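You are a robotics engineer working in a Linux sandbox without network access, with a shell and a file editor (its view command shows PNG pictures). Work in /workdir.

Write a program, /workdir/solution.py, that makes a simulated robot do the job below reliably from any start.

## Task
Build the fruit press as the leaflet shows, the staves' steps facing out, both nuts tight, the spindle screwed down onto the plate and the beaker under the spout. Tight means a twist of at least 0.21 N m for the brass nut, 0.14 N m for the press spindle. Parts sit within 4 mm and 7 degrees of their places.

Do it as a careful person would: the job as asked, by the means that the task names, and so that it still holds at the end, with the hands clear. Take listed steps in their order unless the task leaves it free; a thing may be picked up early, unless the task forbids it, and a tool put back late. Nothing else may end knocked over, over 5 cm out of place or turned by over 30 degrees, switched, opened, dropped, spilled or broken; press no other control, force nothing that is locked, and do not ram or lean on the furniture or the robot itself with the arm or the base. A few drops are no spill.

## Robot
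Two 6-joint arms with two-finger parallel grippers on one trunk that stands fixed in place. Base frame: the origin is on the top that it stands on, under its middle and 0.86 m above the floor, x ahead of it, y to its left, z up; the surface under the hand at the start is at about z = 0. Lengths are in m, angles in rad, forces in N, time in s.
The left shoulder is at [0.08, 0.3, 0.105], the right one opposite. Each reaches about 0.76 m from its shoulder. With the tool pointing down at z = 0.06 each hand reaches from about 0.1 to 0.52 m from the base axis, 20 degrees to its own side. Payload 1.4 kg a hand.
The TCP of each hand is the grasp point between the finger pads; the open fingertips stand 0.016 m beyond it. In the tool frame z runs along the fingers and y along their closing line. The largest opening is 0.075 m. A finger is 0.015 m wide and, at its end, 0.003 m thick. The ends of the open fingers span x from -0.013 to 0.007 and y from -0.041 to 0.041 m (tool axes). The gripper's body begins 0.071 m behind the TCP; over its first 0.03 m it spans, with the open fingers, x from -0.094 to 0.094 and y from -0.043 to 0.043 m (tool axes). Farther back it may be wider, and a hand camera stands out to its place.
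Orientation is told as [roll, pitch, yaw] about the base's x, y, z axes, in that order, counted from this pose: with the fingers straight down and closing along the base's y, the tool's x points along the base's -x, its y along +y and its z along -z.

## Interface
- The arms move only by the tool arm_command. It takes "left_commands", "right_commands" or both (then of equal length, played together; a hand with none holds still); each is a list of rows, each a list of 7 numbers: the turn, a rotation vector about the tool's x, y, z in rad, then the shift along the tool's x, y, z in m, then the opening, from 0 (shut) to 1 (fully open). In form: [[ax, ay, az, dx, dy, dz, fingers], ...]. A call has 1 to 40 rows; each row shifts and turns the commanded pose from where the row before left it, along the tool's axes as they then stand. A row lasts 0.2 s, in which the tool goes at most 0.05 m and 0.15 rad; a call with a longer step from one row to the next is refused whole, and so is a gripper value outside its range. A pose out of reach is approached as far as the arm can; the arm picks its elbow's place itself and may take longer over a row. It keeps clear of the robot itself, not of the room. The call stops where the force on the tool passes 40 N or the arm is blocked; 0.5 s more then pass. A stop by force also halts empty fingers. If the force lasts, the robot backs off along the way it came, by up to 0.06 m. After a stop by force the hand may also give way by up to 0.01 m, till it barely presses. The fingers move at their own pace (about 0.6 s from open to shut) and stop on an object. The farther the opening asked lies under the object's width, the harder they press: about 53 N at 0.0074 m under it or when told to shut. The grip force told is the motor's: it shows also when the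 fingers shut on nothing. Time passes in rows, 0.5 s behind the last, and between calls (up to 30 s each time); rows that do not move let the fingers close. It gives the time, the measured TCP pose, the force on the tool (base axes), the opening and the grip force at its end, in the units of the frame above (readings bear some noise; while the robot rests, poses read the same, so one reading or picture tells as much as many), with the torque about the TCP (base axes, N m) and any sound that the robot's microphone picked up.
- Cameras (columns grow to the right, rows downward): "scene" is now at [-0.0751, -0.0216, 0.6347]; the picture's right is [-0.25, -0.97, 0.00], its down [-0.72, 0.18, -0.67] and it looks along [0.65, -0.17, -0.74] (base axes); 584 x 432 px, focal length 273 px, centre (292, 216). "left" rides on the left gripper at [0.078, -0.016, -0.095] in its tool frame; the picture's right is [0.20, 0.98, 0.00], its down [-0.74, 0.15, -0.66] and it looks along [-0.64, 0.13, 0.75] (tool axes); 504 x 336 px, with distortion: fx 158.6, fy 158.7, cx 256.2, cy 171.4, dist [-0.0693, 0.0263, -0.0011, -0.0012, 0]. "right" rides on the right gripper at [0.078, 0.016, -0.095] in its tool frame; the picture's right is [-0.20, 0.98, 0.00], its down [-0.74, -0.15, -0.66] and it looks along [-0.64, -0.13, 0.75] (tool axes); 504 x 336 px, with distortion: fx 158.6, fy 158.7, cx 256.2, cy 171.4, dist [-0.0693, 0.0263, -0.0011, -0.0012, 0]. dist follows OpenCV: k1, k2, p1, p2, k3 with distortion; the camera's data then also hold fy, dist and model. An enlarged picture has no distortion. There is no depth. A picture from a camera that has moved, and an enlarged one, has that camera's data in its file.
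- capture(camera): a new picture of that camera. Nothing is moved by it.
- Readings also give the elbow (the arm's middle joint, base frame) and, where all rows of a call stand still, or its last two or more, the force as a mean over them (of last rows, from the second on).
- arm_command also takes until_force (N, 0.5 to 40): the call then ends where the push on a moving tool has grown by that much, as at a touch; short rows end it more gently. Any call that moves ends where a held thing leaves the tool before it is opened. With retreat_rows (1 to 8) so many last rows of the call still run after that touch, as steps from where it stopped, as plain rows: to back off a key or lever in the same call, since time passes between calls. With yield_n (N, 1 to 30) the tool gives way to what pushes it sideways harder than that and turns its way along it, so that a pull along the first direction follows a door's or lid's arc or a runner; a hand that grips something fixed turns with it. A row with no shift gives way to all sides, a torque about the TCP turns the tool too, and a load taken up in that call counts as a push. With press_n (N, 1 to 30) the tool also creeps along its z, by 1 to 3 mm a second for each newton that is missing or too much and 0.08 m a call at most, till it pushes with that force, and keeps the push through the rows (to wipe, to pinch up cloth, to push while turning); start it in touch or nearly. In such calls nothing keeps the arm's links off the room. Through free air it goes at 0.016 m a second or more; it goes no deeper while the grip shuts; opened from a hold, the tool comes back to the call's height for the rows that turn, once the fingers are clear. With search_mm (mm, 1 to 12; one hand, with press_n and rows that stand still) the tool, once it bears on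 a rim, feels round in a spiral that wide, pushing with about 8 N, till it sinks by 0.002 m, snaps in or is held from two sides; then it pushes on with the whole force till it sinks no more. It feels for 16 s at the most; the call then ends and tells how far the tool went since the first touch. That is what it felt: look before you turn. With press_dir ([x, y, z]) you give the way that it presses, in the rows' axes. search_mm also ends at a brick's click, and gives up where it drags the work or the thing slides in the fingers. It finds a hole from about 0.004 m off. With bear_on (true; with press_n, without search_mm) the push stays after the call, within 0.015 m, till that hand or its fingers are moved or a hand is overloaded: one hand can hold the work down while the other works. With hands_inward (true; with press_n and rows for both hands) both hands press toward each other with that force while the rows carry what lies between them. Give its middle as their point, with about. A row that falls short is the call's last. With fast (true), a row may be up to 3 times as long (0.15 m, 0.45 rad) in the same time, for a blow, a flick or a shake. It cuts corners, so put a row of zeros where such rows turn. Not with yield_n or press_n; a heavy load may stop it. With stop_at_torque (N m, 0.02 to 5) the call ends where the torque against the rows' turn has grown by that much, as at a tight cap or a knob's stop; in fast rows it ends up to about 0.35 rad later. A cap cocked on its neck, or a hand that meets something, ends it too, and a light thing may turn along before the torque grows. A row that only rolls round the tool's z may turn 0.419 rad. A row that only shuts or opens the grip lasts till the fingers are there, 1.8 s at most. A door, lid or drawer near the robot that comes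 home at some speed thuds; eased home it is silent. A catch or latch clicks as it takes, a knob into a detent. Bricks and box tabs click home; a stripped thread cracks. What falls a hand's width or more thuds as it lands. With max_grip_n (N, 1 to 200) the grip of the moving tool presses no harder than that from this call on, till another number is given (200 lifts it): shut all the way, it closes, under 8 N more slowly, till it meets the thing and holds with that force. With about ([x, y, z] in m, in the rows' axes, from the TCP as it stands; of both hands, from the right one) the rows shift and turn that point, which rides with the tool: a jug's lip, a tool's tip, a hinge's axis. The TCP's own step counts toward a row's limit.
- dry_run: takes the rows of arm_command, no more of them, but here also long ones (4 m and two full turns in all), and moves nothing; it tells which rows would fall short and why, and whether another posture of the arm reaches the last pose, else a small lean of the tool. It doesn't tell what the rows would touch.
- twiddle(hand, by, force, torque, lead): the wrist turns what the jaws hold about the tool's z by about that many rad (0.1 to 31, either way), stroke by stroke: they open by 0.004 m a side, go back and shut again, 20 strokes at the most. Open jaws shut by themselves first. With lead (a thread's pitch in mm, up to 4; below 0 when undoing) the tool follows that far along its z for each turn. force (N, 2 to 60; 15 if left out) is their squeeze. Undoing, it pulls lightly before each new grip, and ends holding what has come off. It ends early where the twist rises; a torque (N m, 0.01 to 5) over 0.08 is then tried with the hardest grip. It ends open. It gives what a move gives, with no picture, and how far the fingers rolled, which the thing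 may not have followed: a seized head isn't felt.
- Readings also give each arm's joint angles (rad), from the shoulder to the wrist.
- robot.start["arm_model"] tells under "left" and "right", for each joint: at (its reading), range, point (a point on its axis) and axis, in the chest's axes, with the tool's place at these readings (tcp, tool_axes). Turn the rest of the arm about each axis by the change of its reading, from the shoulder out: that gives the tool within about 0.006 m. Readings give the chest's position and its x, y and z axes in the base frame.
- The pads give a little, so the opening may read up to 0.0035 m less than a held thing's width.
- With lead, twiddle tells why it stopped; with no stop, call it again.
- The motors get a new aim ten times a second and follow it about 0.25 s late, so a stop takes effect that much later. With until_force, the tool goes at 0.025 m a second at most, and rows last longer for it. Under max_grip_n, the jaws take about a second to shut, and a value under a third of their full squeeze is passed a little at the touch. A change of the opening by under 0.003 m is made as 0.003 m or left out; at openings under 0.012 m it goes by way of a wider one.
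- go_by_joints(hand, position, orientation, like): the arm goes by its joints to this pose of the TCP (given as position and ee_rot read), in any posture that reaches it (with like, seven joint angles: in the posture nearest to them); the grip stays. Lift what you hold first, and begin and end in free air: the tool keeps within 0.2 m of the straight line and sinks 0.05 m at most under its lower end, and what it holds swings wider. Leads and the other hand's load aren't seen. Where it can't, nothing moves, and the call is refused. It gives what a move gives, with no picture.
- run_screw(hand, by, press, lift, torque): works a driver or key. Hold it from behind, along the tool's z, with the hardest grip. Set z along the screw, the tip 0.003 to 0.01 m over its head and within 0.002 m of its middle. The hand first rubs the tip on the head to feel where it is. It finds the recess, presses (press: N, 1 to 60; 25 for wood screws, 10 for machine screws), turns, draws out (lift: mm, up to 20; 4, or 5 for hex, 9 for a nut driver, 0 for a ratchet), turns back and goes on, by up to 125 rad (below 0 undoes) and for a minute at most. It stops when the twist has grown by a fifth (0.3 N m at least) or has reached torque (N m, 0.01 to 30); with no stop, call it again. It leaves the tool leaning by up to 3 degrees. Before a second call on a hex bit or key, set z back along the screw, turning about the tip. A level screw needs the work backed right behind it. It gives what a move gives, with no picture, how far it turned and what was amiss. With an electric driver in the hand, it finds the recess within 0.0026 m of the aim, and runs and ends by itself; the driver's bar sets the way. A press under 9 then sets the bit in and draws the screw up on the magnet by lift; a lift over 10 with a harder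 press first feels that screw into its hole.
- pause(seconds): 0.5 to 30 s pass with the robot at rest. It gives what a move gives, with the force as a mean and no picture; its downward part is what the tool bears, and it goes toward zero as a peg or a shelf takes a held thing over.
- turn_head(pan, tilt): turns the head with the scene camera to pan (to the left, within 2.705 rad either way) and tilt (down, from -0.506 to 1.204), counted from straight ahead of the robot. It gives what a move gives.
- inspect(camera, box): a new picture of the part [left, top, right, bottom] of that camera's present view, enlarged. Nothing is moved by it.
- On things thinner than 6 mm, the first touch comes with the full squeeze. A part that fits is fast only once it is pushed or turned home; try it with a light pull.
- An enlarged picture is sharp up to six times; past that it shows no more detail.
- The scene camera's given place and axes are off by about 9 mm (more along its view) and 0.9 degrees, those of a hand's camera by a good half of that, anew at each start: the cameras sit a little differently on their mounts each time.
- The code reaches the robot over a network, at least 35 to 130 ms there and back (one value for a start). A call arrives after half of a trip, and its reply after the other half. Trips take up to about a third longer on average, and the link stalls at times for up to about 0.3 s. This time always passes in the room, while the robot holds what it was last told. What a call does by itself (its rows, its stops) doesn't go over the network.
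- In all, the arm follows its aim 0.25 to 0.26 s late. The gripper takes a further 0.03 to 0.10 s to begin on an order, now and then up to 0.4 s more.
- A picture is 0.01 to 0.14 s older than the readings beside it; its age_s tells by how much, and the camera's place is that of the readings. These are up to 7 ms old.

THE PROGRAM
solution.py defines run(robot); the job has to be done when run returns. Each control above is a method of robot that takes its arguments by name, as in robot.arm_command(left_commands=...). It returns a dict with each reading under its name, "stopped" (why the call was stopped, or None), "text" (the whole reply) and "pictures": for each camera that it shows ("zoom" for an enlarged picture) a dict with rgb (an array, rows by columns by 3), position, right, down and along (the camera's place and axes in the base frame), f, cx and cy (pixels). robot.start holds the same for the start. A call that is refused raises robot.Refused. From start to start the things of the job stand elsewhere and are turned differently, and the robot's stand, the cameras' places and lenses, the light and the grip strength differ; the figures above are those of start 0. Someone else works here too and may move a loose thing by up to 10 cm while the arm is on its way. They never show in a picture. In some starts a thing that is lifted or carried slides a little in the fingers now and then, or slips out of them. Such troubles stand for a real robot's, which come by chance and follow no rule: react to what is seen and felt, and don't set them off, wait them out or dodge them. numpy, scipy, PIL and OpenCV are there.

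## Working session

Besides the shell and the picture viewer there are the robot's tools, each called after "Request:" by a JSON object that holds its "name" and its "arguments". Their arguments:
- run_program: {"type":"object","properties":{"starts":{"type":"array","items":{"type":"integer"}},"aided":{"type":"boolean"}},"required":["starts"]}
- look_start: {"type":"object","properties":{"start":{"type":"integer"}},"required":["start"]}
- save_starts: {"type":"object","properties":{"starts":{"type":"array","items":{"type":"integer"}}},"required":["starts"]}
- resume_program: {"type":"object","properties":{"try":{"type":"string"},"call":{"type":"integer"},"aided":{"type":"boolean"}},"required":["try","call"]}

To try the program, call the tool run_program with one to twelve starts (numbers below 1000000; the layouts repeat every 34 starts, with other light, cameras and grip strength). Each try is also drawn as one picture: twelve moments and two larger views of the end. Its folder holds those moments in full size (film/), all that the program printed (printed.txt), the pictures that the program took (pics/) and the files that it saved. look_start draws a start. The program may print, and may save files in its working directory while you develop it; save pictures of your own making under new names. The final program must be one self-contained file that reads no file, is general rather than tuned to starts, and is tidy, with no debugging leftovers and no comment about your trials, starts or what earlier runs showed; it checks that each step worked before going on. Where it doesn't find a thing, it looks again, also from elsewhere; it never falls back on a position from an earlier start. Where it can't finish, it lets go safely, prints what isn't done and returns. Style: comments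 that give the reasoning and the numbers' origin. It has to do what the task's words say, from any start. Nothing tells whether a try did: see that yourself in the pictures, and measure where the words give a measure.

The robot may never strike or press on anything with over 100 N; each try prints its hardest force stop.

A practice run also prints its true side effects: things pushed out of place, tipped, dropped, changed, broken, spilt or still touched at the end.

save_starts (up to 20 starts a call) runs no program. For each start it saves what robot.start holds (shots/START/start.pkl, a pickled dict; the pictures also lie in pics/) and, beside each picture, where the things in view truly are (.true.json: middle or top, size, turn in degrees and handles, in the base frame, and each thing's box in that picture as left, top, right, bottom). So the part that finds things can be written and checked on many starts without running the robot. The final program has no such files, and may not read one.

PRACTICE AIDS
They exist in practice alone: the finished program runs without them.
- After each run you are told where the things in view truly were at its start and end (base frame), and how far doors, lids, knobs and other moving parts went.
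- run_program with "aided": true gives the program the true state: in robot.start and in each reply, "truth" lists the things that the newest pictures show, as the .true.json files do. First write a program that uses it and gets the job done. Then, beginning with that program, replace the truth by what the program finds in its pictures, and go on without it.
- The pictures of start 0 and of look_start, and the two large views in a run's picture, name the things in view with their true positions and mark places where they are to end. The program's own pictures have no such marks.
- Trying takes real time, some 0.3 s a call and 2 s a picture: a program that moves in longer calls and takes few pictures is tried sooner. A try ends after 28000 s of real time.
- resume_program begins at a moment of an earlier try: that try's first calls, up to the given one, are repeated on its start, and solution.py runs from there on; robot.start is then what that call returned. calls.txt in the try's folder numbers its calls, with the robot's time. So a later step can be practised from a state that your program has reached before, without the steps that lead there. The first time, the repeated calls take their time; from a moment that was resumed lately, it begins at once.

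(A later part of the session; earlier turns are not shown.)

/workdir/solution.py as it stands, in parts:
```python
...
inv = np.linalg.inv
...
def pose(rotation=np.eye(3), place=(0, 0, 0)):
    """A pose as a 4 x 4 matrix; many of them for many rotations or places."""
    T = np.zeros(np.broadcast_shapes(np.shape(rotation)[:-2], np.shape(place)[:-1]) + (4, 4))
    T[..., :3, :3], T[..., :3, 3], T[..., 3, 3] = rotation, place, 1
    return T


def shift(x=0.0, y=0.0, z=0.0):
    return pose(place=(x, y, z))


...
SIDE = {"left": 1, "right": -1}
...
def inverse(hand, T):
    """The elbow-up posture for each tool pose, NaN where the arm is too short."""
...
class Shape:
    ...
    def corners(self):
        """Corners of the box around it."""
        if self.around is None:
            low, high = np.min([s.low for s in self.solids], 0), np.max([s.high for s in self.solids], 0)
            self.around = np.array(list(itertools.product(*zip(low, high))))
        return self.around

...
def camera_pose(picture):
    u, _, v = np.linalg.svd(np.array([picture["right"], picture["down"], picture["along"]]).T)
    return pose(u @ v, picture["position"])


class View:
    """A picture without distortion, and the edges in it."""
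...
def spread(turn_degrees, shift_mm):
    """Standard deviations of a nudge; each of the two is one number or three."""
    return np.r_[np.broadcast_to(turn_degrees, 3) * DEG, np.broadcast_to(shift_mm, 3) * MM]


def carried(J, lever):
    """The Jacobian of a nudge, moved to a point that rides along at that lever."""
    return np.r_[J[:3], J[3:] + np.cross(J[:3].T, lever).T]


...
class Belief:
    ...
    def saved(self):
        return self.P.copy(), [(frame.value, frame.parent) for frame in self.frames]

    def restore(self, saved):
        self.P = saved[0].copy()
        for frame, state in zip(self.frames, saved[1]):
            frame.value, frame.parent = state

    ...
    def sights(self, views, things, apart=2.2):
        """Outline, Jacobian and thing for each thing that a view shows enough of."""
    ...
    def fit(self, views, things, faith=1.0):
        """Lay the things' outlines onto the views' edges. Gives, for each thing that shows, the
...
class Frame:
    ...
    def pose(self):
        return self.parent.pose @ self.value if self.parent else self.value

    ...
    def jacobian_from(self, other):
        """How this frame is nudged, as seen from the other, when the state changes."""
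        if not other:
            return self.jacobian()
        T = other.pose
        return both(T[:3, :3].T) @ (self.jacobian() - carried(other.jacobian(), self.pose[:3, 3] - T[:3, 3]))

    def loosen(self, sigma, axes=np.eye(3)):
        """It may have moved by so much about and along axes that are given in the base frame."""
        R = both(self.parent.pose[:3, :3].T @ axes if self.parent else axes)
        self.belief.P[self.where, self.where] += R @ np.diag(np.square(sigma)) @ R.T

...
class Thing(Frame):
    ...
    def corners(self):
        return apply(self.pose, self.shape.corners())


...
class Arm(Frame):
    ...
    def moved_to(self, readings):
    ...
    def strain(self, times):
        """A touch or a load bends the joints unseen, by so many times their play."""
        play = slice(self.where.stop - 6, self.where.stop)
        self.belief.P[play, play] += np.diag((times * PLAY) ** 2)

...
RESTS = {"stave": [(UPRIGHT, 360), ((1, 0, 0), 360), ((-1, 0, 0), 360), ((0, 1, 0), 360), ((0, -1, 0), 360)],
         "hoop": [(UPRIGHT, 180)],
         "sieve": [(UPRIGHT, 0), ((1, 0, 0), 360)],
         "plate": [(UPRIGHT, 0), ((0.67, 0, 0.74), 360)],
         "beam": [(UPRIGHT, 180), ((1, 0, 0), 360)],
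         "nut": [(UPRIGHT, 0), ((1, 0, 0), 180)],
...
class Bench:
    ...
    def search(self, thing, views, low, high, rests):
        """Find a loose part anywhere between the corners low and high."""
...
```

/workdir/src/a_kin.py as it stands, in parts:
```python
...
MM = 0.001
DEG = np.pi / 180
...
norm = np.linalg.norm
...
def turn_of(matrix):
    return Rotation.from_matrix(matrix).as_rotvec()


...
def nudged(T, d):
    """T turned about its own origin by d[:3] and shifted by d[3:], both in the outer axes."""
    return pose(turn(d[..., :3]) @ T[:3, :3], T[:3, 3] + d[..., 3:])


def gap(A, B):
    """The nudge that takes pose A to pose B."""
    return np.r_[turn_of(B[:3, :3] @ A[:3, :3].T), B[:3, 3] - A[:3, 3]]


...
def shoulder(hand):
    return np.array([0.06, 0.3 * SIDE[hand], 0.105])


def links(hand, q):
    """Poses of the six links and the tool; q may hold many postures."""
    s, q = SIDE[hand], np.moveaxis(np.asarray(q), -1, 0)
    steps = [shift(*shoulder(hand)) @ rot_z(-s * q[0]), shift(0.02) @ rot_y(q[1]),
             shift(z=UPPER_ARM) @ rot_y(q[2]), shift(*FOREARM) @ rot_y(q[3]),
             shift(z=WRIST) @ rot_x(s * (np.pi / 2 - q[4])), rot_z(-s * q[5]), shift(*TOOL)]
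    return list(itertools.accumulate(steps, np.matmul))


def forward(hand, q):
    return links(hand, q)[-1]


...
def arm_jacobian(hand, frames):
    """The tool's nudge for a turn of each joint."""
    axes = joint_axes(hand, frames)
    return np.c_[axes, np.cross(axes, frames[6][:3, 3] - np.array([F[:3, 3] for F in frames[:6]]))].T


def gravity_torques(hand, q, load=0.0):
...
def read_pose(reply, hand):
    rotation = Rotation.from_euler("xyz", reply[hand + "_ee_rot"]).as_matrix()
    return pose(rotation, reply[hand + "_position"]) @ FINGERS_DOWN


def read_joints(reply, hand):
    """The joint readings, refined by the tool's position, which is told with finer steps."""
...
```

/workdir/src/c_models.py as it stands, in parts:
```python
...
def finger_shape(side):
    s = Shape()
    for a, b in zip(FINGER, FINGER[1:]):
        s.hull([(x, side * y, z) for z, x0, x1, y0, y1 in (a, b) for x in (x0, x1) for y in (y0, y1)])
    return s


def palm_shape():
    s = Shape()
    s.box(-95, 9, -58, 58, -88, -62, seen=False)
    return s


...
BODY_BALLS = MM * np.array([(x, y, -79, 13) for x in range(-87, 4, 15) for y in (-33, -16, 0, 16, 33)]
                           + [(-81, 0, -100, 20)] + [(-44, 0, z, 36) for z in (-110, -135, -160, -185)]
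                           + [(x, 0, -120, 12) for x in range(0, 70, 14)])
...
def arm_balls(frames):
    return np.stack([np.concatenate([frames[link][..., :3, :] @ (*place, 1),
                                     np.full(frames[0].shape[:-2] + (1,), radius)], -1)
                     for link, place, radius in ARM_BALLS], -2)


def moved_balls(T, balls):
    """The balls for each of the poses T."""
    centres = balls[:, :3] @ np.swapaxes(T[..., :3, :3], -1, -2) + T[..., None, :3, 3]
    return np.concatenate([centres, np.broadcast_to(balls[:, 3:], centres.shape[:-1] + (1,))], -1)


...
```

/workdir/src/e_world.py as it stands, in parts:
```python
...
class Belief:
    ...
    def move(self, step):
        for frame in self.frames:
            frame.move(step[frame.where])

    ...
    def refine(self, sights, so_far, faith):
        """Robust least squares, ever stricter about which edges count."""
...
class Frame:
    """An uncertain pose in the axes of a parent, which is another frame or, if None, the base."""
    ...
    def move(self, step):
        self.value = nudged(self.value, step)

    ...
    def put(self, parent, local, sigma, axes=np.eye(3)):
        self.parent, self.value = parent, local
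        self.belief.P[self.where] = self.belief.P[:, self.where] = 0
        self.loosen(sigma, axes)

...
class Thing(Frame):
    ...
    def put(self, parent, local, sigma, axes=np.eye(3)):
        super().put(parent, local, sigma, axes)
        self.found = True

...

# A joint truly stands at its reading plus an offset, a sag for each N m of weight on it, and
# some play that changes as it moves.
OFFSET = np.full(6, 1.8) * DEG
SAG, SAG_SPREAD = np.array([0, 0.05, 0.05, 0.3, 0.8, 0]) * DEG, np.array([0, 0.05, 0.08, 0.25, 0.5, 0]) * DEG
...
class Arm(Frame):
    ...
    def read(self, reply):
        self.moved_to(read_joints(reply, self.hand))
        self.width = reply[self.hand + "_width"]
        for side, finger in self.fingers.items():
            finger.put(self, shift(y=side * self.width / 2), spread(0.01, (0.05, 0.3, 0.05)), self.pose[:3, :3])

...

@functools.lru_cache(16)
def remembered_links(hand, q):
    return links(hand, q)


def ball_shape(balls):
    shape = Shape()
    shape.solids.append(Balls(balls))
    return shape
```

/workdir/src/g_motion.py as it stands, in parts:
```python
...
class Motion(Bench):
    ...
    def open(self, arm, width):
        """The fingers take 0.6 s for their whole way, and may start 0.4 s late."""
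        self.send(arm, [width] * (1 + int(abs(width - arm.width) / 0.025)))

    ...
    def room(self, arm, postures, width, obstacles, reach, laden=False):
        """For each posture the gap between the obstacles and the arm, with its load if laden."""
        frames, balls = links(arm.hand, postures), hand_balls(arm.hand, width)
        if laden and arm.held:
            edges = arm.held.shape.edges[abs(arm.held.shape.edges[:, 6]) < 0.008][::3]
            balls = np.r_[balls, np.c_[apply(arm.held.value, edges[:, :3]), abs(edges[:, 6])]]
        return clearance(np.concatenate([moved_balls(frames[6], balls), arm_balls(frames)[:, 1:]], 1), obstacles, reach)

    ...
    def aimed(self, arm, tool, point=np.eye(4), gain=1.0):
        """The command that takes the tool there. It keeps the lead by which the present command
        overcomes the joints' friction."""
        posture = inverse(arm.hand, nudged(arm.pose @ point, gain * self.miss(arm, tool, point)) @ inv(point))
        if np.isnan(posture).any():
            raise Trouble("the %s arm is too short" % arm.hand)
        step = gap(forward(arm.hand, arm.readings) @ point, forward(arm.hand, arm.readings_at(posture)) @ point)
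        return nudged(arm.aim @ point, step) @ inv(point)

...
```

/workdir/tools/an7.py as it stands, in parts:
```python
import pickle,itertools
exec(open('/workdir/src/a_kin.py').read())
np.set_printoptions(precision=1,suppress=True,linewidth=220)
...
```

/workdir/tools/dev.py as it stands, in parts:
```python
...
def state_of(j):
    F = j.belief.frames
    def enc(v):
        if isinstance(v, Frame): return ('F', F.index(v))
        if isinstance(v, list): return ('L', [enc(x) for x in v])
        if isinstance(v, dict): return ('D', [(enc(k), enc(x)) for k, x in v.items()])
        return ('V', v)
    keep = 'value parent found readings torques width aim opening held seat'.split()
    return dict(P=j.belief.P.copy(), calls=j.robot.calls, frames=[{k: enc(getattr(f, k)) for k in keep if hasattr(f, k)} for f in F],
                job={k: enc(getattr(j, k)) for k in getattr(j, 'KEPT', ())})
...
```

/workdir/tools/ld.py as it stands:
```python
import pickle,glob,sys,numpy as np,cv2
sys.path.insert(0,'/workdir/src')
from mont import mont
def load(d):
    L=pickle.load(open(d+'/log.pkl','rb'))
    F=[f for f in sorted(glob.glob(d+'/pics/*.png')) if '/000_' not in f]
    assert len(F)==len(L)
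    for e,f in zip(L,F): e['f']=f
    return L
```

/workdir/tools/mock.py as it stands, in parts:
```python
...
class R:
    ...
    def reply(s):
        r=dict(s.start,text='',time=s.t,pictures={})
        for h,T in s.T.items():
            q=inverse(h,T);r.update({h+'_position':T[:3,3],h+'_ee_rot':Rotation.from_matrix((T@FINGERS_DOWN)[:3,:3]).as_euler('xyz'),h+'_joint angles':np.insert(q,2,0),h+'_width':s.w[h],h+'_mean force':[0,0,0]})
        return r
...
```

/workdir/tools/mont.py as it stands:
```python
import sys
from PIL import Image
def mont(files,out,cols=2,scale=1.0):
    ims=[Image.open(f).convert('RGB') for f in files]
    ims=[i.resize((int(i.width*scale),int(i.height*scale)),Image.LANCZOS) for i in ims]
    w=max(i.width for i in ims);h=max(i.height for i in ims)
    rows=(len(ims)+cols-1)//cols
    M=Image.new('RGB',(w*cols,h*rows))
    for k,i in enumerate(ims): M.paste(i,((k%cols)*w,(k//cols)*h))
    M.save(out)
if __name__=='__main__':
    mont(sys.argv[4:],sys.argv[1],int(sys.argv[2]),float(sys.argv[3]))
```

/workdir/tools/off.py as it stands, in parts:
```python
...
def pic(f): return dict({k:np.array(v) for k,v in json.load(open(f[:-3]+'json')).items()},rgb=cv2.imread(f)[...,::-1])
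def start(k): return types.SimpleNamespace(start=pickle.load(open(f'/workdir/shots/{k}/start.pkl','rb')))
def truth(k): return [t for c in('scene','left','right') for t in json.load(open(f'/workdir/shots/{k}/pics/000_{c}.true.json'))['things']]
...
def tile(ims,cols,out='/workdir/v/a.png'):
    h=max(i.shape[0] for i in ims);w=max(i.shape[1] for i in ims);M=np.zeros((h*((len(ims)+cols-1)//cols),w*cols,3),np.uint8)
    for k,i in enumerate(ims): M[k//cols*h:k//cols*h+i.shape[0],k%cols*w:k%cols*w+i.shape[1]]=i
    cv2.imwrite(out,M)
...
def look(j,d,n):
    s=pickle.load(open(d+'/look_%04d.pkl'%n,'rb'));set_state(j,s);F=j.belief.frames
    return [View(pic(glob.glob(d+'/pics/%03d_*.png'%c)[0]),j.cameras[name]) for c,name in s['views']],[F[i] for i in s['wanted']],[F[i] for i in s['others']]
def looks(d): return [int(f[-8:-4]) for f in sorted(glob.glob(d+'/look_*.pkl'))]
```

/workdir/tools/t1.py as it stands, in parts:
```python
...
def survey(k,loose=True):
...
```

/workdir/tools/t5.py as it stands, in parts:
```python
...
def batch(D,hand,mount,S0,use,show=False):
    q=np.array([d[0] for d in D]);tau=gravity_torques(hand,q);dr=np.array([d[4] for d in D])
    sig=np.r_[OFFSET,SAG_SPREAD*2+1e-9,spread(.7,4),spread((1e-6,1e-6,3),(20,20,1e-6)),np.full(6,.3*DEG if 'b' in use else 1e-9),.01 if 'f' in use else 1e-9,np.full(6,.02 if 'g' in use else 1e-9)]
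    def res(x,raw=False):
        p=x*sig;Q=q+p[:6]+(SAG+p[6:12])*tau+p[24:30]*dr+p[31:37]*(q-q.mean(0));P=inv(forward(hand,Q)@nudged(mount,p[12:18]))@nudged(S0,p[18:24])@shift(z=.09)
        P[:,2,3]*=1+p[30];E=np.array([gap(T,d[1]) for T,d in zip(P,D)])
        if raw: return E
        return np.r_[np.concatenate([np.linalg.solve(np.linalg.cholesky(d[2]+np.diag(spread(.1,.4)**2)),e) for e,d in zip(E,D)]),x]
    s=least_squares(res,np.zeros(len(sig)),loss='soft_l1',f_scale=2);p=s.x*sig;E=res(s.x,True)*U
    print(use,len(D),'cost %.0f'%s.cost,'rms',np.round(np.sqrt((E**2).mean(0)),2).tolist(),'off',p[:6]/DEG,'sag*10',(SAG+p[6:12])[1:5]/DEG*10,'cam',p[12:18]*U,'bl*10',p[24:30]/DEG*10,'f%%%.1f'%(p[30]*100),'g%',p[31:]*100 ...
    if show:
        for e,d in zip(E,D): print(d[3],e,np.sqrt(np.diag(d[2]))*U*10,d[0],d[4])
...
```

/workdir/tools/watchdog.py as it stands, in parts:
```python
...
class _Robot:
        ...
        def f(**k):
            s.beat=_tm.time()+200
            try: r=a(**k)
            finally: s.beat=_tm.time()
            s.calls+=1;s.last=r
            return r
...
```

```bash
cd /workdir/tools; python - <<'E'
s=open('off.py').read()
s=s.replace("pic(glob.glob(d+'/pics/%03d_*.png'%c)[0])","pic(pics(d)[c])")
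s+='''@functools.lru_cache(50)
def pics(d):
    C=[int(l.split()[0]) for l in open(d+'/calls.txt') if 'inspect' in l or 'capture' in l]
    F=sorted([f for f in glob.glob(d+'/pics/*.png') if '/000_' not in f],key=lambda f:int(f.split('/')[-1].split('_')[0]))
    return dict(zip(C[::-1],F[::-1]))
'''
open('off.py','w').write(s)
E
OMP_NUM_THREADS=1 timeout 500 python t5.py | sed 's/np.float64//; s/  */ /g'
```

```text
- 10 cost 45 rms [0.19, 0.2, 0.15, 0.7, 0.52, 0.46] off [-0.2 0.4 -0.2 2. 0.6 0.2] sag*10 [-0.3 0.8 -0.2 -3.6] cam [-0.3 0.1 0. -2. -0.4 4.3] bl*10 [-0. 0. -0. 0. -0. -0.] f%0.0 g% [0. 0. 0. 0. 0. 0.] [332.2 15. ]
(18, (0.8)) [-0.3 -0.2 -0. 0.9 0.3 0.2] [1.4 1. 1. 1.3 1.9 3.1] [ 1.1 0.2 1.2 1.4 2. -1.4] [ 1. 1. -1. 1. 1. -1.]
(20, (0.71)) [ 0.1 -0. -0.3 0.3 0.1 0.3] [1. 1.1 1. 1.4 2. 3.8] [ 1.3 -0.6 2.2 0.7 2.2 -1.4] [ 1. -1. 1. -1. 1. -1.]
(22, (0.79)) [-0.1 0.4 0.1 -0.5 0.9 1.1] [1.3 1.5 0.9 0.9 1.5 2.5] [ 0.8 -0.4 2.1 0.7 1.8 1.8] [-1. 1. -1. -1. -1. 1.]
(25, (0.81)) [ 0.2 0.1 0. -0.2 0.5 0.4] [1.2 1. 0.9 1. 2. 3.8] [-0.1 -0. 1.8 1.3 0.7 1.9] [-1. 1. -1. 1. -1. 1.]
(28, (0.81)) [ 0.2 -0.1 0.3 -0.5 -1. -0.2] [1.4 1.2 0.9 0.8 2. 2.7] [ 0.4 -0.3 1.7 1. 1.2 0.5] [ 1. -1. -1. -1. 1. -1.]
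(31, (0.79)) [ 0.4 0.1 0.1 -0.1 0.2 -0.2] [1.2 1.3 0.9 0.7 1.6 2.4] [ 1.1 -0. 1.5 1.2 2.1 1. ] [ 1. 1. -1. 1. 1. 1.]
(34, (0.75)) [ 0. 0.3 -0.1 1.2 -0.4 -0.4] [0.7 0.7 0.8 0.9 1.5 1.9] [ 0.9 -0.2 1.8 0.8 1.6 -1.1] [-1. -1. 1. -1. -1. -1.]
(49, (0.79)) [ 0. -0.3 0.1 -1.1 -0.5 -0.5] [0.6 0.8 0.7 0.8 1.5 2.9] [ 0.6 0.3 1.3 1. 1.5 -0.2] [ 1. 1. -1. -1. -1. -1.]
(54, (0.75)) [-0.1 -0.1 -0. -0.4 -0.3 -0.1] [0.5 0.7 0.6 0.6 0.8 1.8] [ 0.6 0.3 1.4 1. 1.5 -0.2] [ 1. 1. 1. -1. 1. 1.]
(59, (0.74)) [-0.1 0. -0. 0.8 0. -0.3] [0.5 0.7 0.6 0.6 0.8 1.7] [ 0.6 0.3 1.4 1. 1.5 -0.2] [-1. -1. 1. -1. -1. -1.]
b 10 cost 23 rms [0.17, 0.15, 0.17, 0.38, 0.26, 0.26] off [-0.1 0.4 -0.1 1.7 0.6 0.3] sag*10 [-0.2 0.8 2.6 -4. ] cam [-0.3 0.1 -0. -1.9 -0.3 3.2] bl*10 [-1.4 -0.2 0.1 0.9 -0.3 0. ] f%0.0 g% [0. 0. 0. 0. 0. 0.] [332.2 15.3]
f 10 cost 43 rms [0.19, 0.2, 0.15, 0.67, 0.54, 0.44] off [-0.2 0.3 -0.1 2. 0.6 0.2] sag*10 [-0.3 0.7 -0.1 -3.2] cam [-0.3 0.1 0. -2.7 -0.2 5.1] bl*10 [-0. 0. 0. 0. -0. -0.] f%0.5 g% [-0. 0. 0. 0. 0. 0.] [332.1 15.1]
- 10 cost 117 rms [0.49, 0.37, 0.24, 0.7, 1.01, 1.48] off [-0.8 -1. 1.2 3.1 -2.1 -2.6] sag*10 [ 1.1 0.5 3.6 10.4] cam [-0. 0.6 0.5 10.5 -3.6 -9.4] bl*10 [ 0. -0. 0. -0. 0. 0.] f%0.0 g% [0. 0. 0. 0. 0. 0.] [321.4 -57.2]
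b 10 cost 68 rms [0.38, 0.26, 0.17, 0.76, 0.41, 0.86] off [-0.8 -0.4 0.6 3.1 -2.1 -2.6] sag*10 [ 0.7 0.6 3.6 17. ] cam [ 0. 0.7 0.5 9.5 -3.8 -8.3] bl*10 [-1.2 0.1 0.1 -0.3 2.5 0.7] f%0.0 g% [0. 0. 0. 0. 0. 0.] [323.6 -59. ]
f 10 cost 106 rms [0.48, 0.38, 0.24, 0.64, 0.9, 0.97] off [-0.8 -1. 0.9 3. -2.2 -2.6] sag*10 [1.3 0.8 5.4 9.2] cam [ -0. 0.7 0.5 13.4 -4. -13.3] bl*10 [ 0. -0. 0. -0. -0. 0.] f%-2.0 g% [ 0. 0. 0. -0. 0. 0.] [321.6 -57.2]
- 9 cost 33 rms [0.19, 0.14, 0.09, 0.75, 0.28, 0.85] off [-0.2 -0.9 -0. 1.3 -0.1 1. ] sag*10 [0.9 0.8 4.4 7.9] cam [ 0.3 0.2 -0. 2.9 -2.4 -2. ] bl*10 [ 0. 0. 0. -0. -0. 0.] f%0.0 g% [0. 0. 0. 0. 0. 0.] [ 368.8 -115.5]
b 9 cost 16 rms [0.18, 0.13, 0.1, 0.27, 0.24, 0.47] off [-0.2 -0.1 -0.3 1.3 -0.1 1.1] sag*10 [ 0.5 0.5 4.1 10. ] cam [ 0.3 0.2 -0. 2.7 -2.5 -2.5] bl*10 [-1.2 -1. -0.8 -0.6 0.6 -0.4] f%0.0 g% [ 0. 0. 0. 0. 0. -0.] [ 370.1 -116.6]
f 9 cost 31 rms [0.2, 0.14, 0.1, 0.69, 0.25, 0.78] off [-0.3 -1. 0.1 1.3 -0.1 1. ] sag*10 [1. 0.6 4.8 8.4] cam [ 0.3 0.2 -0. 3.8 -2.6 -3.3] bl*10 [-0. 0. 0. -0. 0. -0.] f%-0.7 g% [-0. -0. 0. 0. 0. -0.] [ 368.7 -115.3]
```

```bash
cd /workdir/tools; sed -n '/for h in SIDE/,$p' ../runs/004_start4/solution.py | tail -22; cat > t6.py <<'E'
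from t1 import *
from ld import load
OUT={}
for k in (4,10,14,3,5):
    B,V,d=survey(k,False);L=load(d)
    for t in [B.sieve,B.plate,B.beaker]:
        c=B.mats[t is not B.beaker].corners();B.search(t,V[1:],c.min(0)-.1,c.max(0)+.05,RESTS[t.name][:1])
    things=[t for t in [B.stand]+B.parts if t.found];del V
    G=[(cam,list(g)) for (cam,t),g in itertools.groupby([e for e in L if e['cam']!='scene' and e['box'] is not None and e.get('tag')!='fingers'],lambda e:(e['cam'],e['r']['time']))]
    for p in range(3):
      last={h:np.array([0,-.2,1.7,1.2,np.pi/2,0]) for h in SIDE}
      for cam,g in G:
        a=B.arms[cam]
        for x in B.arms.values(): x.read(g[0]['r'])
        P=[pic(e['f']) for e in g];a.moved_to(inverse(cam,camera_pose(P[0])@inv(a.mount)));a.strain(1.5);dq=a.readings-last[cam];last[cam]=a.readings
        W=[View(p,a.camera) for p in P];S=B.belief.sights(W,[B.stand])
        if sum(o.weight.sum() for o,_,_ in S)<(450 if p==0 else 200): continue
        sv=B.belief.saved()
        if p==2: B.belief.P[:]=0;a.camera.loosen(spread(.6,3));B.belief.fit(W,things,1e-4)
        r=B.belief.fit(W,things);s=r.get(B.stand,[0])[0]
        if p==2 and s>.4:
            T=inv(a.camera.pose)@B.stand.pose;J=carried(B.stand.jacobian_from(a.camera),T[:3,2]*.09)
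            OUT.setdefault((k,cam),dict(D=[],mount=a.mount,S=B.stand.pose))['D'].append((a.readings,T@shift(z=.09),J@B.belief.P@J.T,round(s,2),dq))
        if s<.4 or p==2: B.belief.restore(sv)
    print({k:len(v['D']) for k,v in OUT.items()},(B.stand.pose@shift(-.0425))[:2,3]*1e3,[t['centre'] for t in truth(k) if 'stand' in t['name']][0])
pickle.dump(OUT,open('/workdir/v/poses.pkl','wb'))
E
OMP_NUM_THREADS=1 timeout 560 python t6.py | sed 's/np.float64//; s/  */ /g' | grep '{'
```

```text
    for y in range(90,300,65):
        for x in range(100,420,80): pic(r,'scene',[x,y,x+98,y+72])
    for h in SIDE:
        home=np.array([0,-.2,1.7,1.2,np.pi/2,0]);go(h,home)
        k=0
        while k<40:
            q=rng.uniform([-.3,-.6,.6,0,.7,-2],[1.2,1.,2.2,1.5,2.45,2])
            if not safe(h,q): continue
            T=fk(h,q);cp=T[:3,:3]@[.078,0,-.095]+T[:3,3];al=T[:3,:3]@[-.5,0,.86]
            if al[2]>-.4: continue
            hit=cp-al*cp[2]/al[2]
            if not(.15<hit[0]<.6 and abs(hit[1]-c[1])<.4): continue
            if not all(safe(h,Q[h]+(q-Q[h])*t) and safe(h,home+(q-home)*t) for t in np.linspace(0,1,15)): continue
            r=go(h,q);k+=1
            pic(r,h,[0,0,504,336])
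            pic(r,h,[130,0,380,165])
            if k%4==0:
                p=log[0]['p'];d=T[:3,:3]@[0,0,-.07]+T[:3,3]-p['position'];u=p['cx']+p['f']*d@p['right']/(d@p['along']);v=p['cy']+p['f']*d@p['down']/(d@p['along']);w=p['f']*.17/(d@p['along'])
                try: pic(r,'scene',[int(max(0,u-w)),int(max(0,v-.74*w)),int(min(584,u+w)),int(min(432,v+.74*w))])
                except Exception as e: print(e)
        go(h,home);go(h,park)
    pickle.dump(log,open('log.pkl','wb'))
{(4, 'left'): 26, (4, 'right'): 24} [334.7 15.9] [0.337, 0.016, 0.11]
{(4, 'left'): 26, (4, 'right'): 24, (10, 'left'): 23, (10, 'right'): 28} [317.1 9.2] [0.308, 0.009, 0.11]
{(4, 'left'): 26, (4, 'right'): 24, (10, 'left'): 23, (10, 'right'): 28, (14, 'left'): 25, (14, 'right'): 23} [349.5 -10.6] [0.348, -0.002, 0.11]
{(4, 'left'): 26, (4, 'right'): 24, (10, 'left'): 23, (10, 'right'): 28, (14, 'left'): 25, (14, 'right'): 23, (3, 'left'): 6, (3, 'right'): 7} [333.2 -53.2] [0.339, -0.06, 0.11]
{(4, 'left'): 26, (4, 'right'): 24, (10, 'left'): 23, (10, 'right'): 28, (14, 'left'): 25, (14, 'right'): 23, (3, 'left'): 6, (3, 'right'): 7, (5, 'left'): 4, (5, 'right'): 8} [ 360.7 -116.5] [0.373, -0.115, 0.11]
```

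```bash
cd /workdir/tools; cat > t7.py <<'E'
from off import *
from scipy.optimize import least_squares
OUT=pickle.load(open('/workdir/v/poses.pkl','rb'))
def fk2(hand,q,geo):
    F=links(hand,q);T=np.eye(4);prev=np.eye(4)
    for i in range(7):
        st=inv(prev)@F[i];prev=F[i];T=T@(nudged(np.eye(4),geo[i]) if i==0 else np.eye(4))@st
        if i<5: T=T@nudged(np.eye(4),geo[i+1])
    return T
def batch(key,use,show=False):
    D,mount,S0,hand=OUT[key]['D'],OUT[key]['mount'],OUT[key]['S'],key[1]
    q=np.array([d[0] for d in D]);tau=gravity_torques(hand,q);dr=np.sign([d[4] for d in D]);M=np.array([d[1] for d in D]);W=np.array([inv(np.linalg.cholesky(d[2]+np.diag(spread(.05,.2)**2))) for d in D])
    blocks=dict(o=OFFSET,s=np.array([0,.1,.1,.5,1,1])*DEG,c=spread(.7,4),S=spread((0,0,3),(20,20,0)),b=np.full(6,.3*DEG),B=np.r_[.3*DEG,np.zeros(5)],t=np.r_[0,np.full(5,.3*DEG)],f=np.array([.01]),g=np.full(6,.02),L=np.tile(spread(0,1),6),A=np.tile(spread(.3,0),6),e=np.full(6,.3*DEG))
    sig=np.concatenate([v*(n in use+'oscS') for n,v in blocks.items()]);on=sig>0;cut=np.cumsum([len(v) for v in blocks.values()])[:-1]
    def par(x):
        p=np.zeros(len(sig));p[on]=x*sig[on];return dict(zip(blocks,np.split(p,cut)))
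    def res(x,raw=False):
        p=par(x);Q=q+p['o']+(SAG+p['s'])*tau+(p['b']+p['B'])*dr+p['g']*(q-q.mean(0))+p['t']*np.tanh(tau/.03)+p['e']*(q-q.mean(0))**2;P=inv(fk2(hand,Q,(p['L']+p['A']).reshape(6,6))@nudged(mount,p['c']))@nudged(S0,p['S'])@shift(z=.09)
        P[:,2,3]*=1+p['f'];E=np.c_[turn_of(M[:,:3,:3]@np.swapaxes(P[:,:3,:3],1,2)),M[:,:3,3]-P[:,:3,3]]
        return E if raw else np.r_[(W@E[...,None]).ravel(),x]
    s=least_squares(res,np.zeros(on.sum()),loss='soft_l1',f_scale=2,max_nfev=40);p=par(s.x);E=res(s.x,True)*U
    sc=dict(o=1/DEG,s=100/DEG,c=U,b=100/DEG,B=100/DEG,t=100/DEG,f=100,g=100,e=100/DEG);p['s']=p['s']+SAG
    if show: print(key,use,'cost %.0f'%s.cost,'mad',np.round(np.median(abs(E),0)*1.5,2).tolist(),*[n+str(np.rint(p[n]*sc[n]).astype(int) if n in 'sbBte' else p[n]*sc[n]) for n in 'sc'+use if n in sc],(nudged(S0,p['S'])@shift(-.0425))[:2,3]*1e3)
    return s.cost
keys=[k for k in OUT if len(OUT[k]['D'])>20]
for use in sys.argv[1].split(','): print(use,[round(batch(k,use)) for k in keys])
for use in sys.argv[2:]:
    for k in keys: batch(k,use,True)
E
OMP_NUM_THREADS=1 timeout 560 python t7.py -,B,b,Bt,bt,Bf,Bg,BL,BA,Be,btgLAf bt | sed 's/np.float64//; s/  */ /g'
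```

```text
- [478, 494, 664, 721, 771, 574]
B [385, 427, 564, 607, 733, 508]
b [335, 371, 512, 549, 625, 440]
Bt [359, 421, 525, 595, 682, 506]
bt [322, 358, 475, 538, 599, 434]
Bf [381, 419, 563, 571, 728, 503]
Bg [365, 339, 513, 542, 682, 442]
BL [356, 332, 501, 521, 681, 395]
BA [153, 94, 110, 148, 271, 105]
Be [371, 394, 501, 600, 682, 481]
btgLAf [79, 54, 49, 93, 190, 57]
(4, 'left') bt cost 322 mad [0.16, 0.18, 0.15, 0.25, 0.4, 0.41] s[ 0 5 -6 19 15 0] c[-0.2 -0.1 -0.1 -1.6 -0. 3.9] b[-13 -9 -6 0 -4 -3] t[ 0 13 3 14 2 0] [330.2 15.6]
(4, 'right') bt cost 358 mad [0.19, 0.16, 0.23, 0.62, 0.65, 0.57] s[ 0 1 -2 53 -60 0] c[-0.5 1. -0. 3.5 2.9 -0.8] b[-11 -8 -6 -2 -14 3] t[ 0 -10 0 42 11 0] [334.9 17.1]
(10, 'left') bt cost 475 mad [0.23, 0.25, 0.23, 0.45, 0.76, 0.46] s[ 0 3 -16 16 -2 0] c[-0.1 0.1 0.5 4.4 -2.7 -2.3] b[-13 -12 -8 -6 5 -7] t[ 0 22 3 7 11 0] [310.3 8.5]
(10, 'right') bt cost 538 mad [0.22, 0.16, 0.32, 0.55, 0.91, 0.6] s[ 0 0 7 33 -16 0] c[ 0. 0.1 0. -4. 0.5 -4.5] b[-14 -3 -9 -5 -8 -2] t[ 0 11 -1 -4 9 0] [315.2 9.6]
(14, 'left') bt cost 599 mad [0.34, 0.23, 0.17, 0.75, 0.59, 0.68] s[ 0 4 1 -14 -119 0] c[-1. 0. 0.2 9.1 -4.5 -7. ] b[-12 -9 -11 -1 -11 -9] t[ 0 -12 2 10 15 0] [349.3 -3.8]
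(14, 'right') bt cost 434 mad [0.26, 0.13, 0.25, 0.82, 0.79, 0.68] s[ 0 3 -4 66 11 0] c[ 0.1 0. -0.2 -8.5 -0. 3.6] b[-13 -8 -11 -8 -11 0] t[ 0 0 1 36 7 0] [341.4 -5.3]
```

```bash
cd /workdir/tools; python - <<'E'
s=open('t7.py').read()
s=s.replace("A=np.tile(spread(.3,0),6)","A=np.tile(spread(.6,0),6),Z=spread(1,0)").replace("(p['L']+p['A']).resh","(p['L']+p['A']+np.r_[p['Z'],np.zeros(30)]).resh")
s=s.replace("    return s.cost","    if show and 'A' in use: print('   A',*(p['A'].reshape(6,6)[:,:3]/DEG),'L',*(p['L'].reshape(6,6)[:,3:]/MM)*('L' in use))\n    return s.cost").replace("sc=dict(","sc=dict(Z=U,")
open('t7.py','w').write(s)
E
OMP_NUM_THREADS=1 timeout 560 python t7.py bZ,BA,bA,BtA,btA,bLA,bAg,bAf,bAe btA | sed 's/np.float64//; s/  */ /g; s/ L .*//'
```

```text
bZ [124, 81, 93, 115, 260, 111]
BA [148, 90, 104, 144, 265, 98]
bA [116, 76, 90, 112, 236, 83]
BtA [108, 79, 67, 123, 209, 93]
btA [87, 63, 55, 96, 194, 80]
bLA [100, 70, 74, 109, 235, 60]
bAg [107, 68, 81, 108, 235, 73]
bAf [114, 75, 84, 112, 235, 83]
bAe [109, 69, 82, 109, 223, 82]
(4, 'left') btA cost 87 mad [0.04, 0.05, 0.04, 0.17, 0.21, 0.24] s[ 0 4 2 34 62 0] c[-0.3 0. -0.1 -2. -0. 5. ] b[-13 -4 -2 1 -5 -2] t[ 0 14 1 27 6 0] [323.6 11.7]
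 A [-0.3 -1.1 0.1] [ 0. 0.7 -0.1] [-0. -0. 0.] [-0.1 0.1 -0.1] [0.4 0.2 0. ] [-0.1 0. -0.1]
(4, 'right') btA cost 63 mad [0.06, 0.09, 0.03, 0.15, 0.22, 0.4] s[ 0 4 -1 34 51 0] c[-0.6 1. -0. 4. 2.6 0.1] b[-15 -2 -2 -2 -3 -5] t[ 0 5 2 14 9 0] [326.8 21.6]
 A [-0. -1. -0.1] [-0. 0.7 0.1] [-0. -0. 0.] [0. 0.1 0. ] [-0.1 0. 0. ] [-0. 0. 0.1]
(10, 'left') btA cost 55 mad [0.05, 0.04, 0.02, 0.19, 0.14, 0.29] s[ 0 3 3 34 75 0] c[-0. 0.2 0.5 3.8 -2.5 -0.8] b[-16 -2 -2 -2 -2 -4] t[ 0 20 1 14 5 0] [301.6 3.1]
 A [-0. -1.5 0.1] [ 0. 0.6 -0.1] [-0. -0. 0.] [ 0. 0. -0.] [ 0.2 -0.1 0.1] [ 0.1 -0. 0.2]
(10, 'right') btA cost 96 mad [0.05, 0.07, 0.05, 0.23, 0.26, 0.24] s[ 0 4 3 21 63 0] c[-0.1 0.1 0.1 -3.8 0.2 -2.9] b[-15 -2 -2 -3 -4 -5] t[ 0 4 1 13 6 0] [313.2 10.2]
 A [-0.1 -1.1 0. ] [-0. -0. -0.] [ 0. 0. -0.] [-0. 0. -0.1] [-0. -0.2 0. ] [-0.1 -0. 0.1]
(14, 'left') btA cost 194 mad [0.06, 0.07, 0.06, 0.45, 0.18, 0.55] s[ 0 5 13 23 18 0] c[-1. 0.2 0.2 8.6 -4.6 -3.6] b[-13 -1 -3 0 -5 -2] t[ 0 -5 -1 4 19 0] [347.1 -4.5]
 A [-0.2 -1.7 -0.1] [-0.2 0.1 -0.1] [ 0.1 0.1 -0.1] [ 0. -0. 0.3] [ 0. -0.1 -0.1] [-0. 0.1 -0. ]
(14, 'right') btA cost 80 mad [0.05, 0.06, 0.04, 0.28, 0.32, 0.23] s[ 0 4 -2 46 92 0] c[-0. 0. -0.1 -8.3 -0.2 3.5] b[-16 -1 -2 0 -4 -4] t[ 0 -4 3 36 4 0] [329.6 3. ]
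 A [-0.1 -1. -0.2] [-0.2 2. 0.1] [ 0.2 -0.2 -0.1] [0. 0.1 0. ] [-0.3 0.2 0.1] [-0. -0. -0.1]
```

```bash
cd /workdir/tools; cat > t8.py <<'E'
from t1 import *
import io,contextlib
for k in (0,1,3,4,5,6,7,10,11,12,14):
    with contextlib.redirect_stdout(io.StringIO()): B,V,d=survey(k,False)
    C=camera_pose(pic([f for f in sorted(glob.glob(d+'/pics/*.png')) if '/000_' not in f][0]));g=gap(C,B.head.pose)*U
    tr=np.array([t['centre'] for t in truth(k) if 'stand' in t['name']][0]);e=((B.stand.pose@shift(-.0425,0,.11))[:3,3]-tr)*1e3
    B.stand.loosen(spread(1,2));B.head.loosen(spread(.3,3));T=[t for t in [B.stand]+B.parts if t.found]
    sg=B.belief.sights(V[1:],T);st,P,s=B.belief.refine(sg,0*B.belief.P[0],1);B.belief.move(st)
    print(k,g,e,'| free stand tilt',turn_of(B.stand.pose[:3,:3])[:2]/DEG,'z %.1f'%(B.stand.pose[2,3]*1e3),gap(C,B.head.pose)*U)
E
OMP_NUM_THREADS=1 timeout 560 python t8.py | sed 's/  */ /g'
```

```text
0 [ 0.8 -1.4 -0.3 -0.2 -0.3 -3.4] [-2.5 4.2 -0. ] | free stand tilt [-0. -0.1] z -0.5 [ 0.8 -1.3 -0.3 -0.2 -0.4 -3.4]
1 [ 0.6 -0.1 -0.1 0.6 -0.3 -1.5] [-7.2 10.9 -0. ] | free stand tilt [ 0. -0.2] z -0.4 [ 0.6 -0.1 -0.1 0.6 -0.2 -1.7]
3 [-0.1 -0.9 0. 1.5 0. -5.7] [-3.9 -2.9 -0. ] | free stand tilt [ 0.1 -0.1] z -0.4 [-0.1 -0.9 0. 1.7 0.1 -5.7]
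4 [-0.4 0.4 0.2 -8.4 0.2 19.6] [ 6.6 -11.4 0. ] | free stand tilt [ 0. -0.1] z -0.5 [-0.4 0.4 0.2 -8.4 0.2 19.3]
5 [-0.3 -0.8 0.2 1.2 -0. -5. ] [-3. -2.5 -0. ] | free stand tilt [-0.1 -0.1] z -0.7 [-0.3 -0.8 0.2 1.1 0.1 -5.3]
6 [-0.2 -0.2 0. 0.9 0.2 -1.8] [-1.2 -0. -0. ] | free stand tilt [ 0.1 -0.1] z -0.1 [-0.2 -0.2 0.1 0.9 0.1 -2. ]
7 [ 0.2 -0.9 -0.1 -3.9 0.3 5.7] [-3.3 -8.5 0. ] | free stand tilt [-0. -0.] z -0.1 [ 0.2 -0.9 -0.1 -3.8 0.3 5.7]
10 [-0.1 0.2 0. 1.3 0.1 -1.2] [ 2.1 2.9 -0. ] | free stand tilt [ 0. -0.2] z -0.3 [-0.1 0.2 0. 1.2 0.1 -1.5]
11 [ 1.3 0.4 0.1 -1.5 -1. 4.3] [-0.1 -9.1 0. ] | free stand tilt [ 0. -0.2] z -0.5 [ 1.3 0.4 0.1 -1.6 -0.9 4.2]
12 [ 0.2 -0.7 -0.2 1.8 0.1 -5.7] [1.5 1.1 0. ] | free stand tilt [ 0. -0.2] z -0.6 [ 0.2 -0.7 -0.2 1.9 0.2 -5.7]
14 [ 0.2 -0.1 -0.1 2.5 -0. -5.9] [-1.8 2. 0. ] | free stand tilt [ 0. -0.] z -0.4 [ 0.2 -0.1 -0.1 2.7 -0.1 -5.9]
```

```bash
cd /workdir; python - <<'E'
p='src/e_world.py';s=open(p).read()
a=s.index("# A joint truly stands");b=s.index("@functools.lru_cache(16)")
s=s[:a]+'''# A joint truly stands at its reading plus an offset, a sag for each N m of weight on it, its
# backlash (taken up by the weight, or else by the last move) and some play that changes as it moves.
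# The arm's foot may be tilted. The sizes come from fitting this model to pictures of the stand.
OFFSET = np.array([1.2, 1.0, 1.4, 1.8, 1.8, 1.8]) * DEG
SAG, SAG_SPREAD = np.array([0, 0.04, 0.03, 0.33, 0.65, 0]) * DEG, np.array([0, 0.02, 0.03, 0.12, 0.25, 0]) * DEG
LOADED_SLACK, TRAILING_SLACK = np.array([[0, 0.15, 0.15, 0.15, 0.07, 0], [0.15, 0.02, 0.02, 0.02, 0.04, 0.04]]) * DEG
PLAY = np.array([0.08, 0.06, 0.06, 0.09, 0.12, 0.15]) * DEG
FOOT, FOOT_SPREAD = spread((0, -1, 0), 0), spread((0.4, 0.6, 0), 3)
MASSES = {"sieve": 0.25, "beam": 0.25, "hoop": 0.1, "spindle": 0.1}


class Arm(Frame):
    """The frame of a tool as it truly lies. Postures are true joint angles unless called readings."""

    def __init__(self, belief, hand, start):
        self.foot = Frame(belief, None, nudged(shift(*shoulder(hand)), FOOT), FOOT_SPREAD)
        super().__init__(belief, None, np.r_[np.zeros(6), SAG, np.zeros(6)], np.r_[OFFSET, SAG_SPREAD, PLAY])
        self.hand, self.readings, self.slack = hand, read_joints(start, hand), np.zeros(6)
        self.mount = inv(forward(hand, self.readings)) @ camera_pose(start["pictures"][hand])
        self.camera = Frame(belief, self, self.mount, spread(0.6, 4.5))
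        self.fingers = {side: Thing(belief, "finger", finger_shape(side)) for side in (1, -1)}
        self.palm, self.held = palm_shape(), None
        self.read(start)
        self.aim, self.opening = read_pose(start, hand), self.width

    def read(self, reply):
        self.moved_to(read_joints(reply, self.hand))
        self.width = reply[self.hand + "_width"]
        for side, finger in self.fingers.items():
            finger.put(self, shift(y=side * self.width / 2), spread(0.01, (0.05, 0.3, 0.05)), self.pose[:3, :3])

    def moved_to(self, readings):
        kept = np.exp(-norm(readings - self.readings) / 0.25)
        play, P = slice(self.where.stop - 6, self.where.stop), self.belief.P
        P[play] *= kept
        P[:, play] *= kept
        P[play, play] += np.diag(PLAY ** 2) * (1 - kept ** 2)
        self.value = np.r_[self.value[:12], self.value[12:] * kept]
        self.slack = self.slack_after(readings - self.readings)
        self.readings, self.torques = readings, self.weight_on_joints(readings)

    def slack_after(self, turns):
        return np.clip(self.slack - turns, -TRAILING_SLACK, TRAILING_SLACK)

    def weight_on_joints(self, readings):
        return gravity_torques(self.hand, readings, MASSES.get(self.held.name, 0) if self.held else 0)

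    def strain(self, times):
        """A touch or a load bends the joints unseen, by so many times their play."""
        play = slice(self.where.stop - 6, self.where.stop)
        self.belief.P[play, play] += np.diag((times * PLAY) ** 2)

    def error(self, torques):
        return (self.value[:6] + self.value[6:12] * torques + self.value[12:]
                + self.slack + LOADED_SLACK * np.tanh(torques / 0.03))

    def readings_at(self, postures):
        return postures - self.error(self.weight_on_joints(postures - self.error(self.torques)))

    def posture_for(self, tools):
        return inverse(self.hand, shift(*shoulder(self.hand)) @ inv(self.foot.pose) @ tools)

    def frames_at(self, postures):
        return links(self.hand, postures, self.foot.pose)

    @property
    def posture(self):
        return self.readings + self.error(self.torques)

    @property
    def frames(self):
        return remembered_links(self.hand, tuple(self.posture), tuple(self.foot.pose.flat))

    @property
    def pose(self):
        return self.frames[6]

    def move(self, step):
        self.value = self.value + step

    def jacobian(self):
        J = carried(self.foot.jacobian(), (self.pose - self.foot.pose)[:3, 3])
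        by_joint = arm_jacobian(self.hand, self.frames)
        J[:, self.where] = np.c_[by_joint, by_joint * self.torques, by_joint]
        return J

    def solids(self):
        motor = moved_balls(self.pose, BODY_BALLS[BODY_BALLS[:, 3] > 0.03])
        return [(self.palm, self.pose), (ball_shape(np.r_[arm_balls(self.frames), motor]), np.eye(4))]


'''+s[b:]
s=s.replace("""def remembered_links(hand, q):
    return links(hand, q)""","""def remembered_links(hand, q, foot):
    return links(hand, q, np.reshape(foot, (4, 4)))""")
open(p,'w').write(s)
p='src/a_kin.py';s=open(p).read()
s=s.replace("def links(hand, q):","def links(hand, q, foot=None):").replace("steps = [shift(*shoulder(hand)) @ rot_z","steps = [(shift(*shoulder(hand)) if foot is None else foot) @ rot_z")
open(p,'w').write(s)
p='src/g_motion.py';s=open(p).read()
s=s.replace("links(arm.hand, postures), hand_balls","arm.frames_at(postures), hand_balls").replace("posture = inverse(arm.hand, nudged(","posture = arm.posture_for(nudged(")
open(p,'w').write(s)
E
sed -i "s/keep = 'value parent/keep = 'slack value parent/" tools/dev.py
cd tools; cat > t9.py <<'E'
from off import *
IM=[]
for k in (3,4,5):
    d=f'/workdir/runs/010_start{k}'
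    for l in open(d+'/log.txt'):
        if 'MARK above' in l:
            n=int(l.split()[0])
            IM+=[cv2.convertScaleAbs(cv2.imread(pics(d)[c]),alpha=1.4) for c in (n-2,n-1) if c in pics(d)]
print(len(IM));tile([cv2.resize(i,(450,int(450*i.shape[0]/i.shape[1])),interpolation=cv2.INTER_AREA) for i in IM[:4]+IM[6:14]],4)
E
OMP_NUM_THREADS=1 timeout 560 python t9.py
```

```text
16
```

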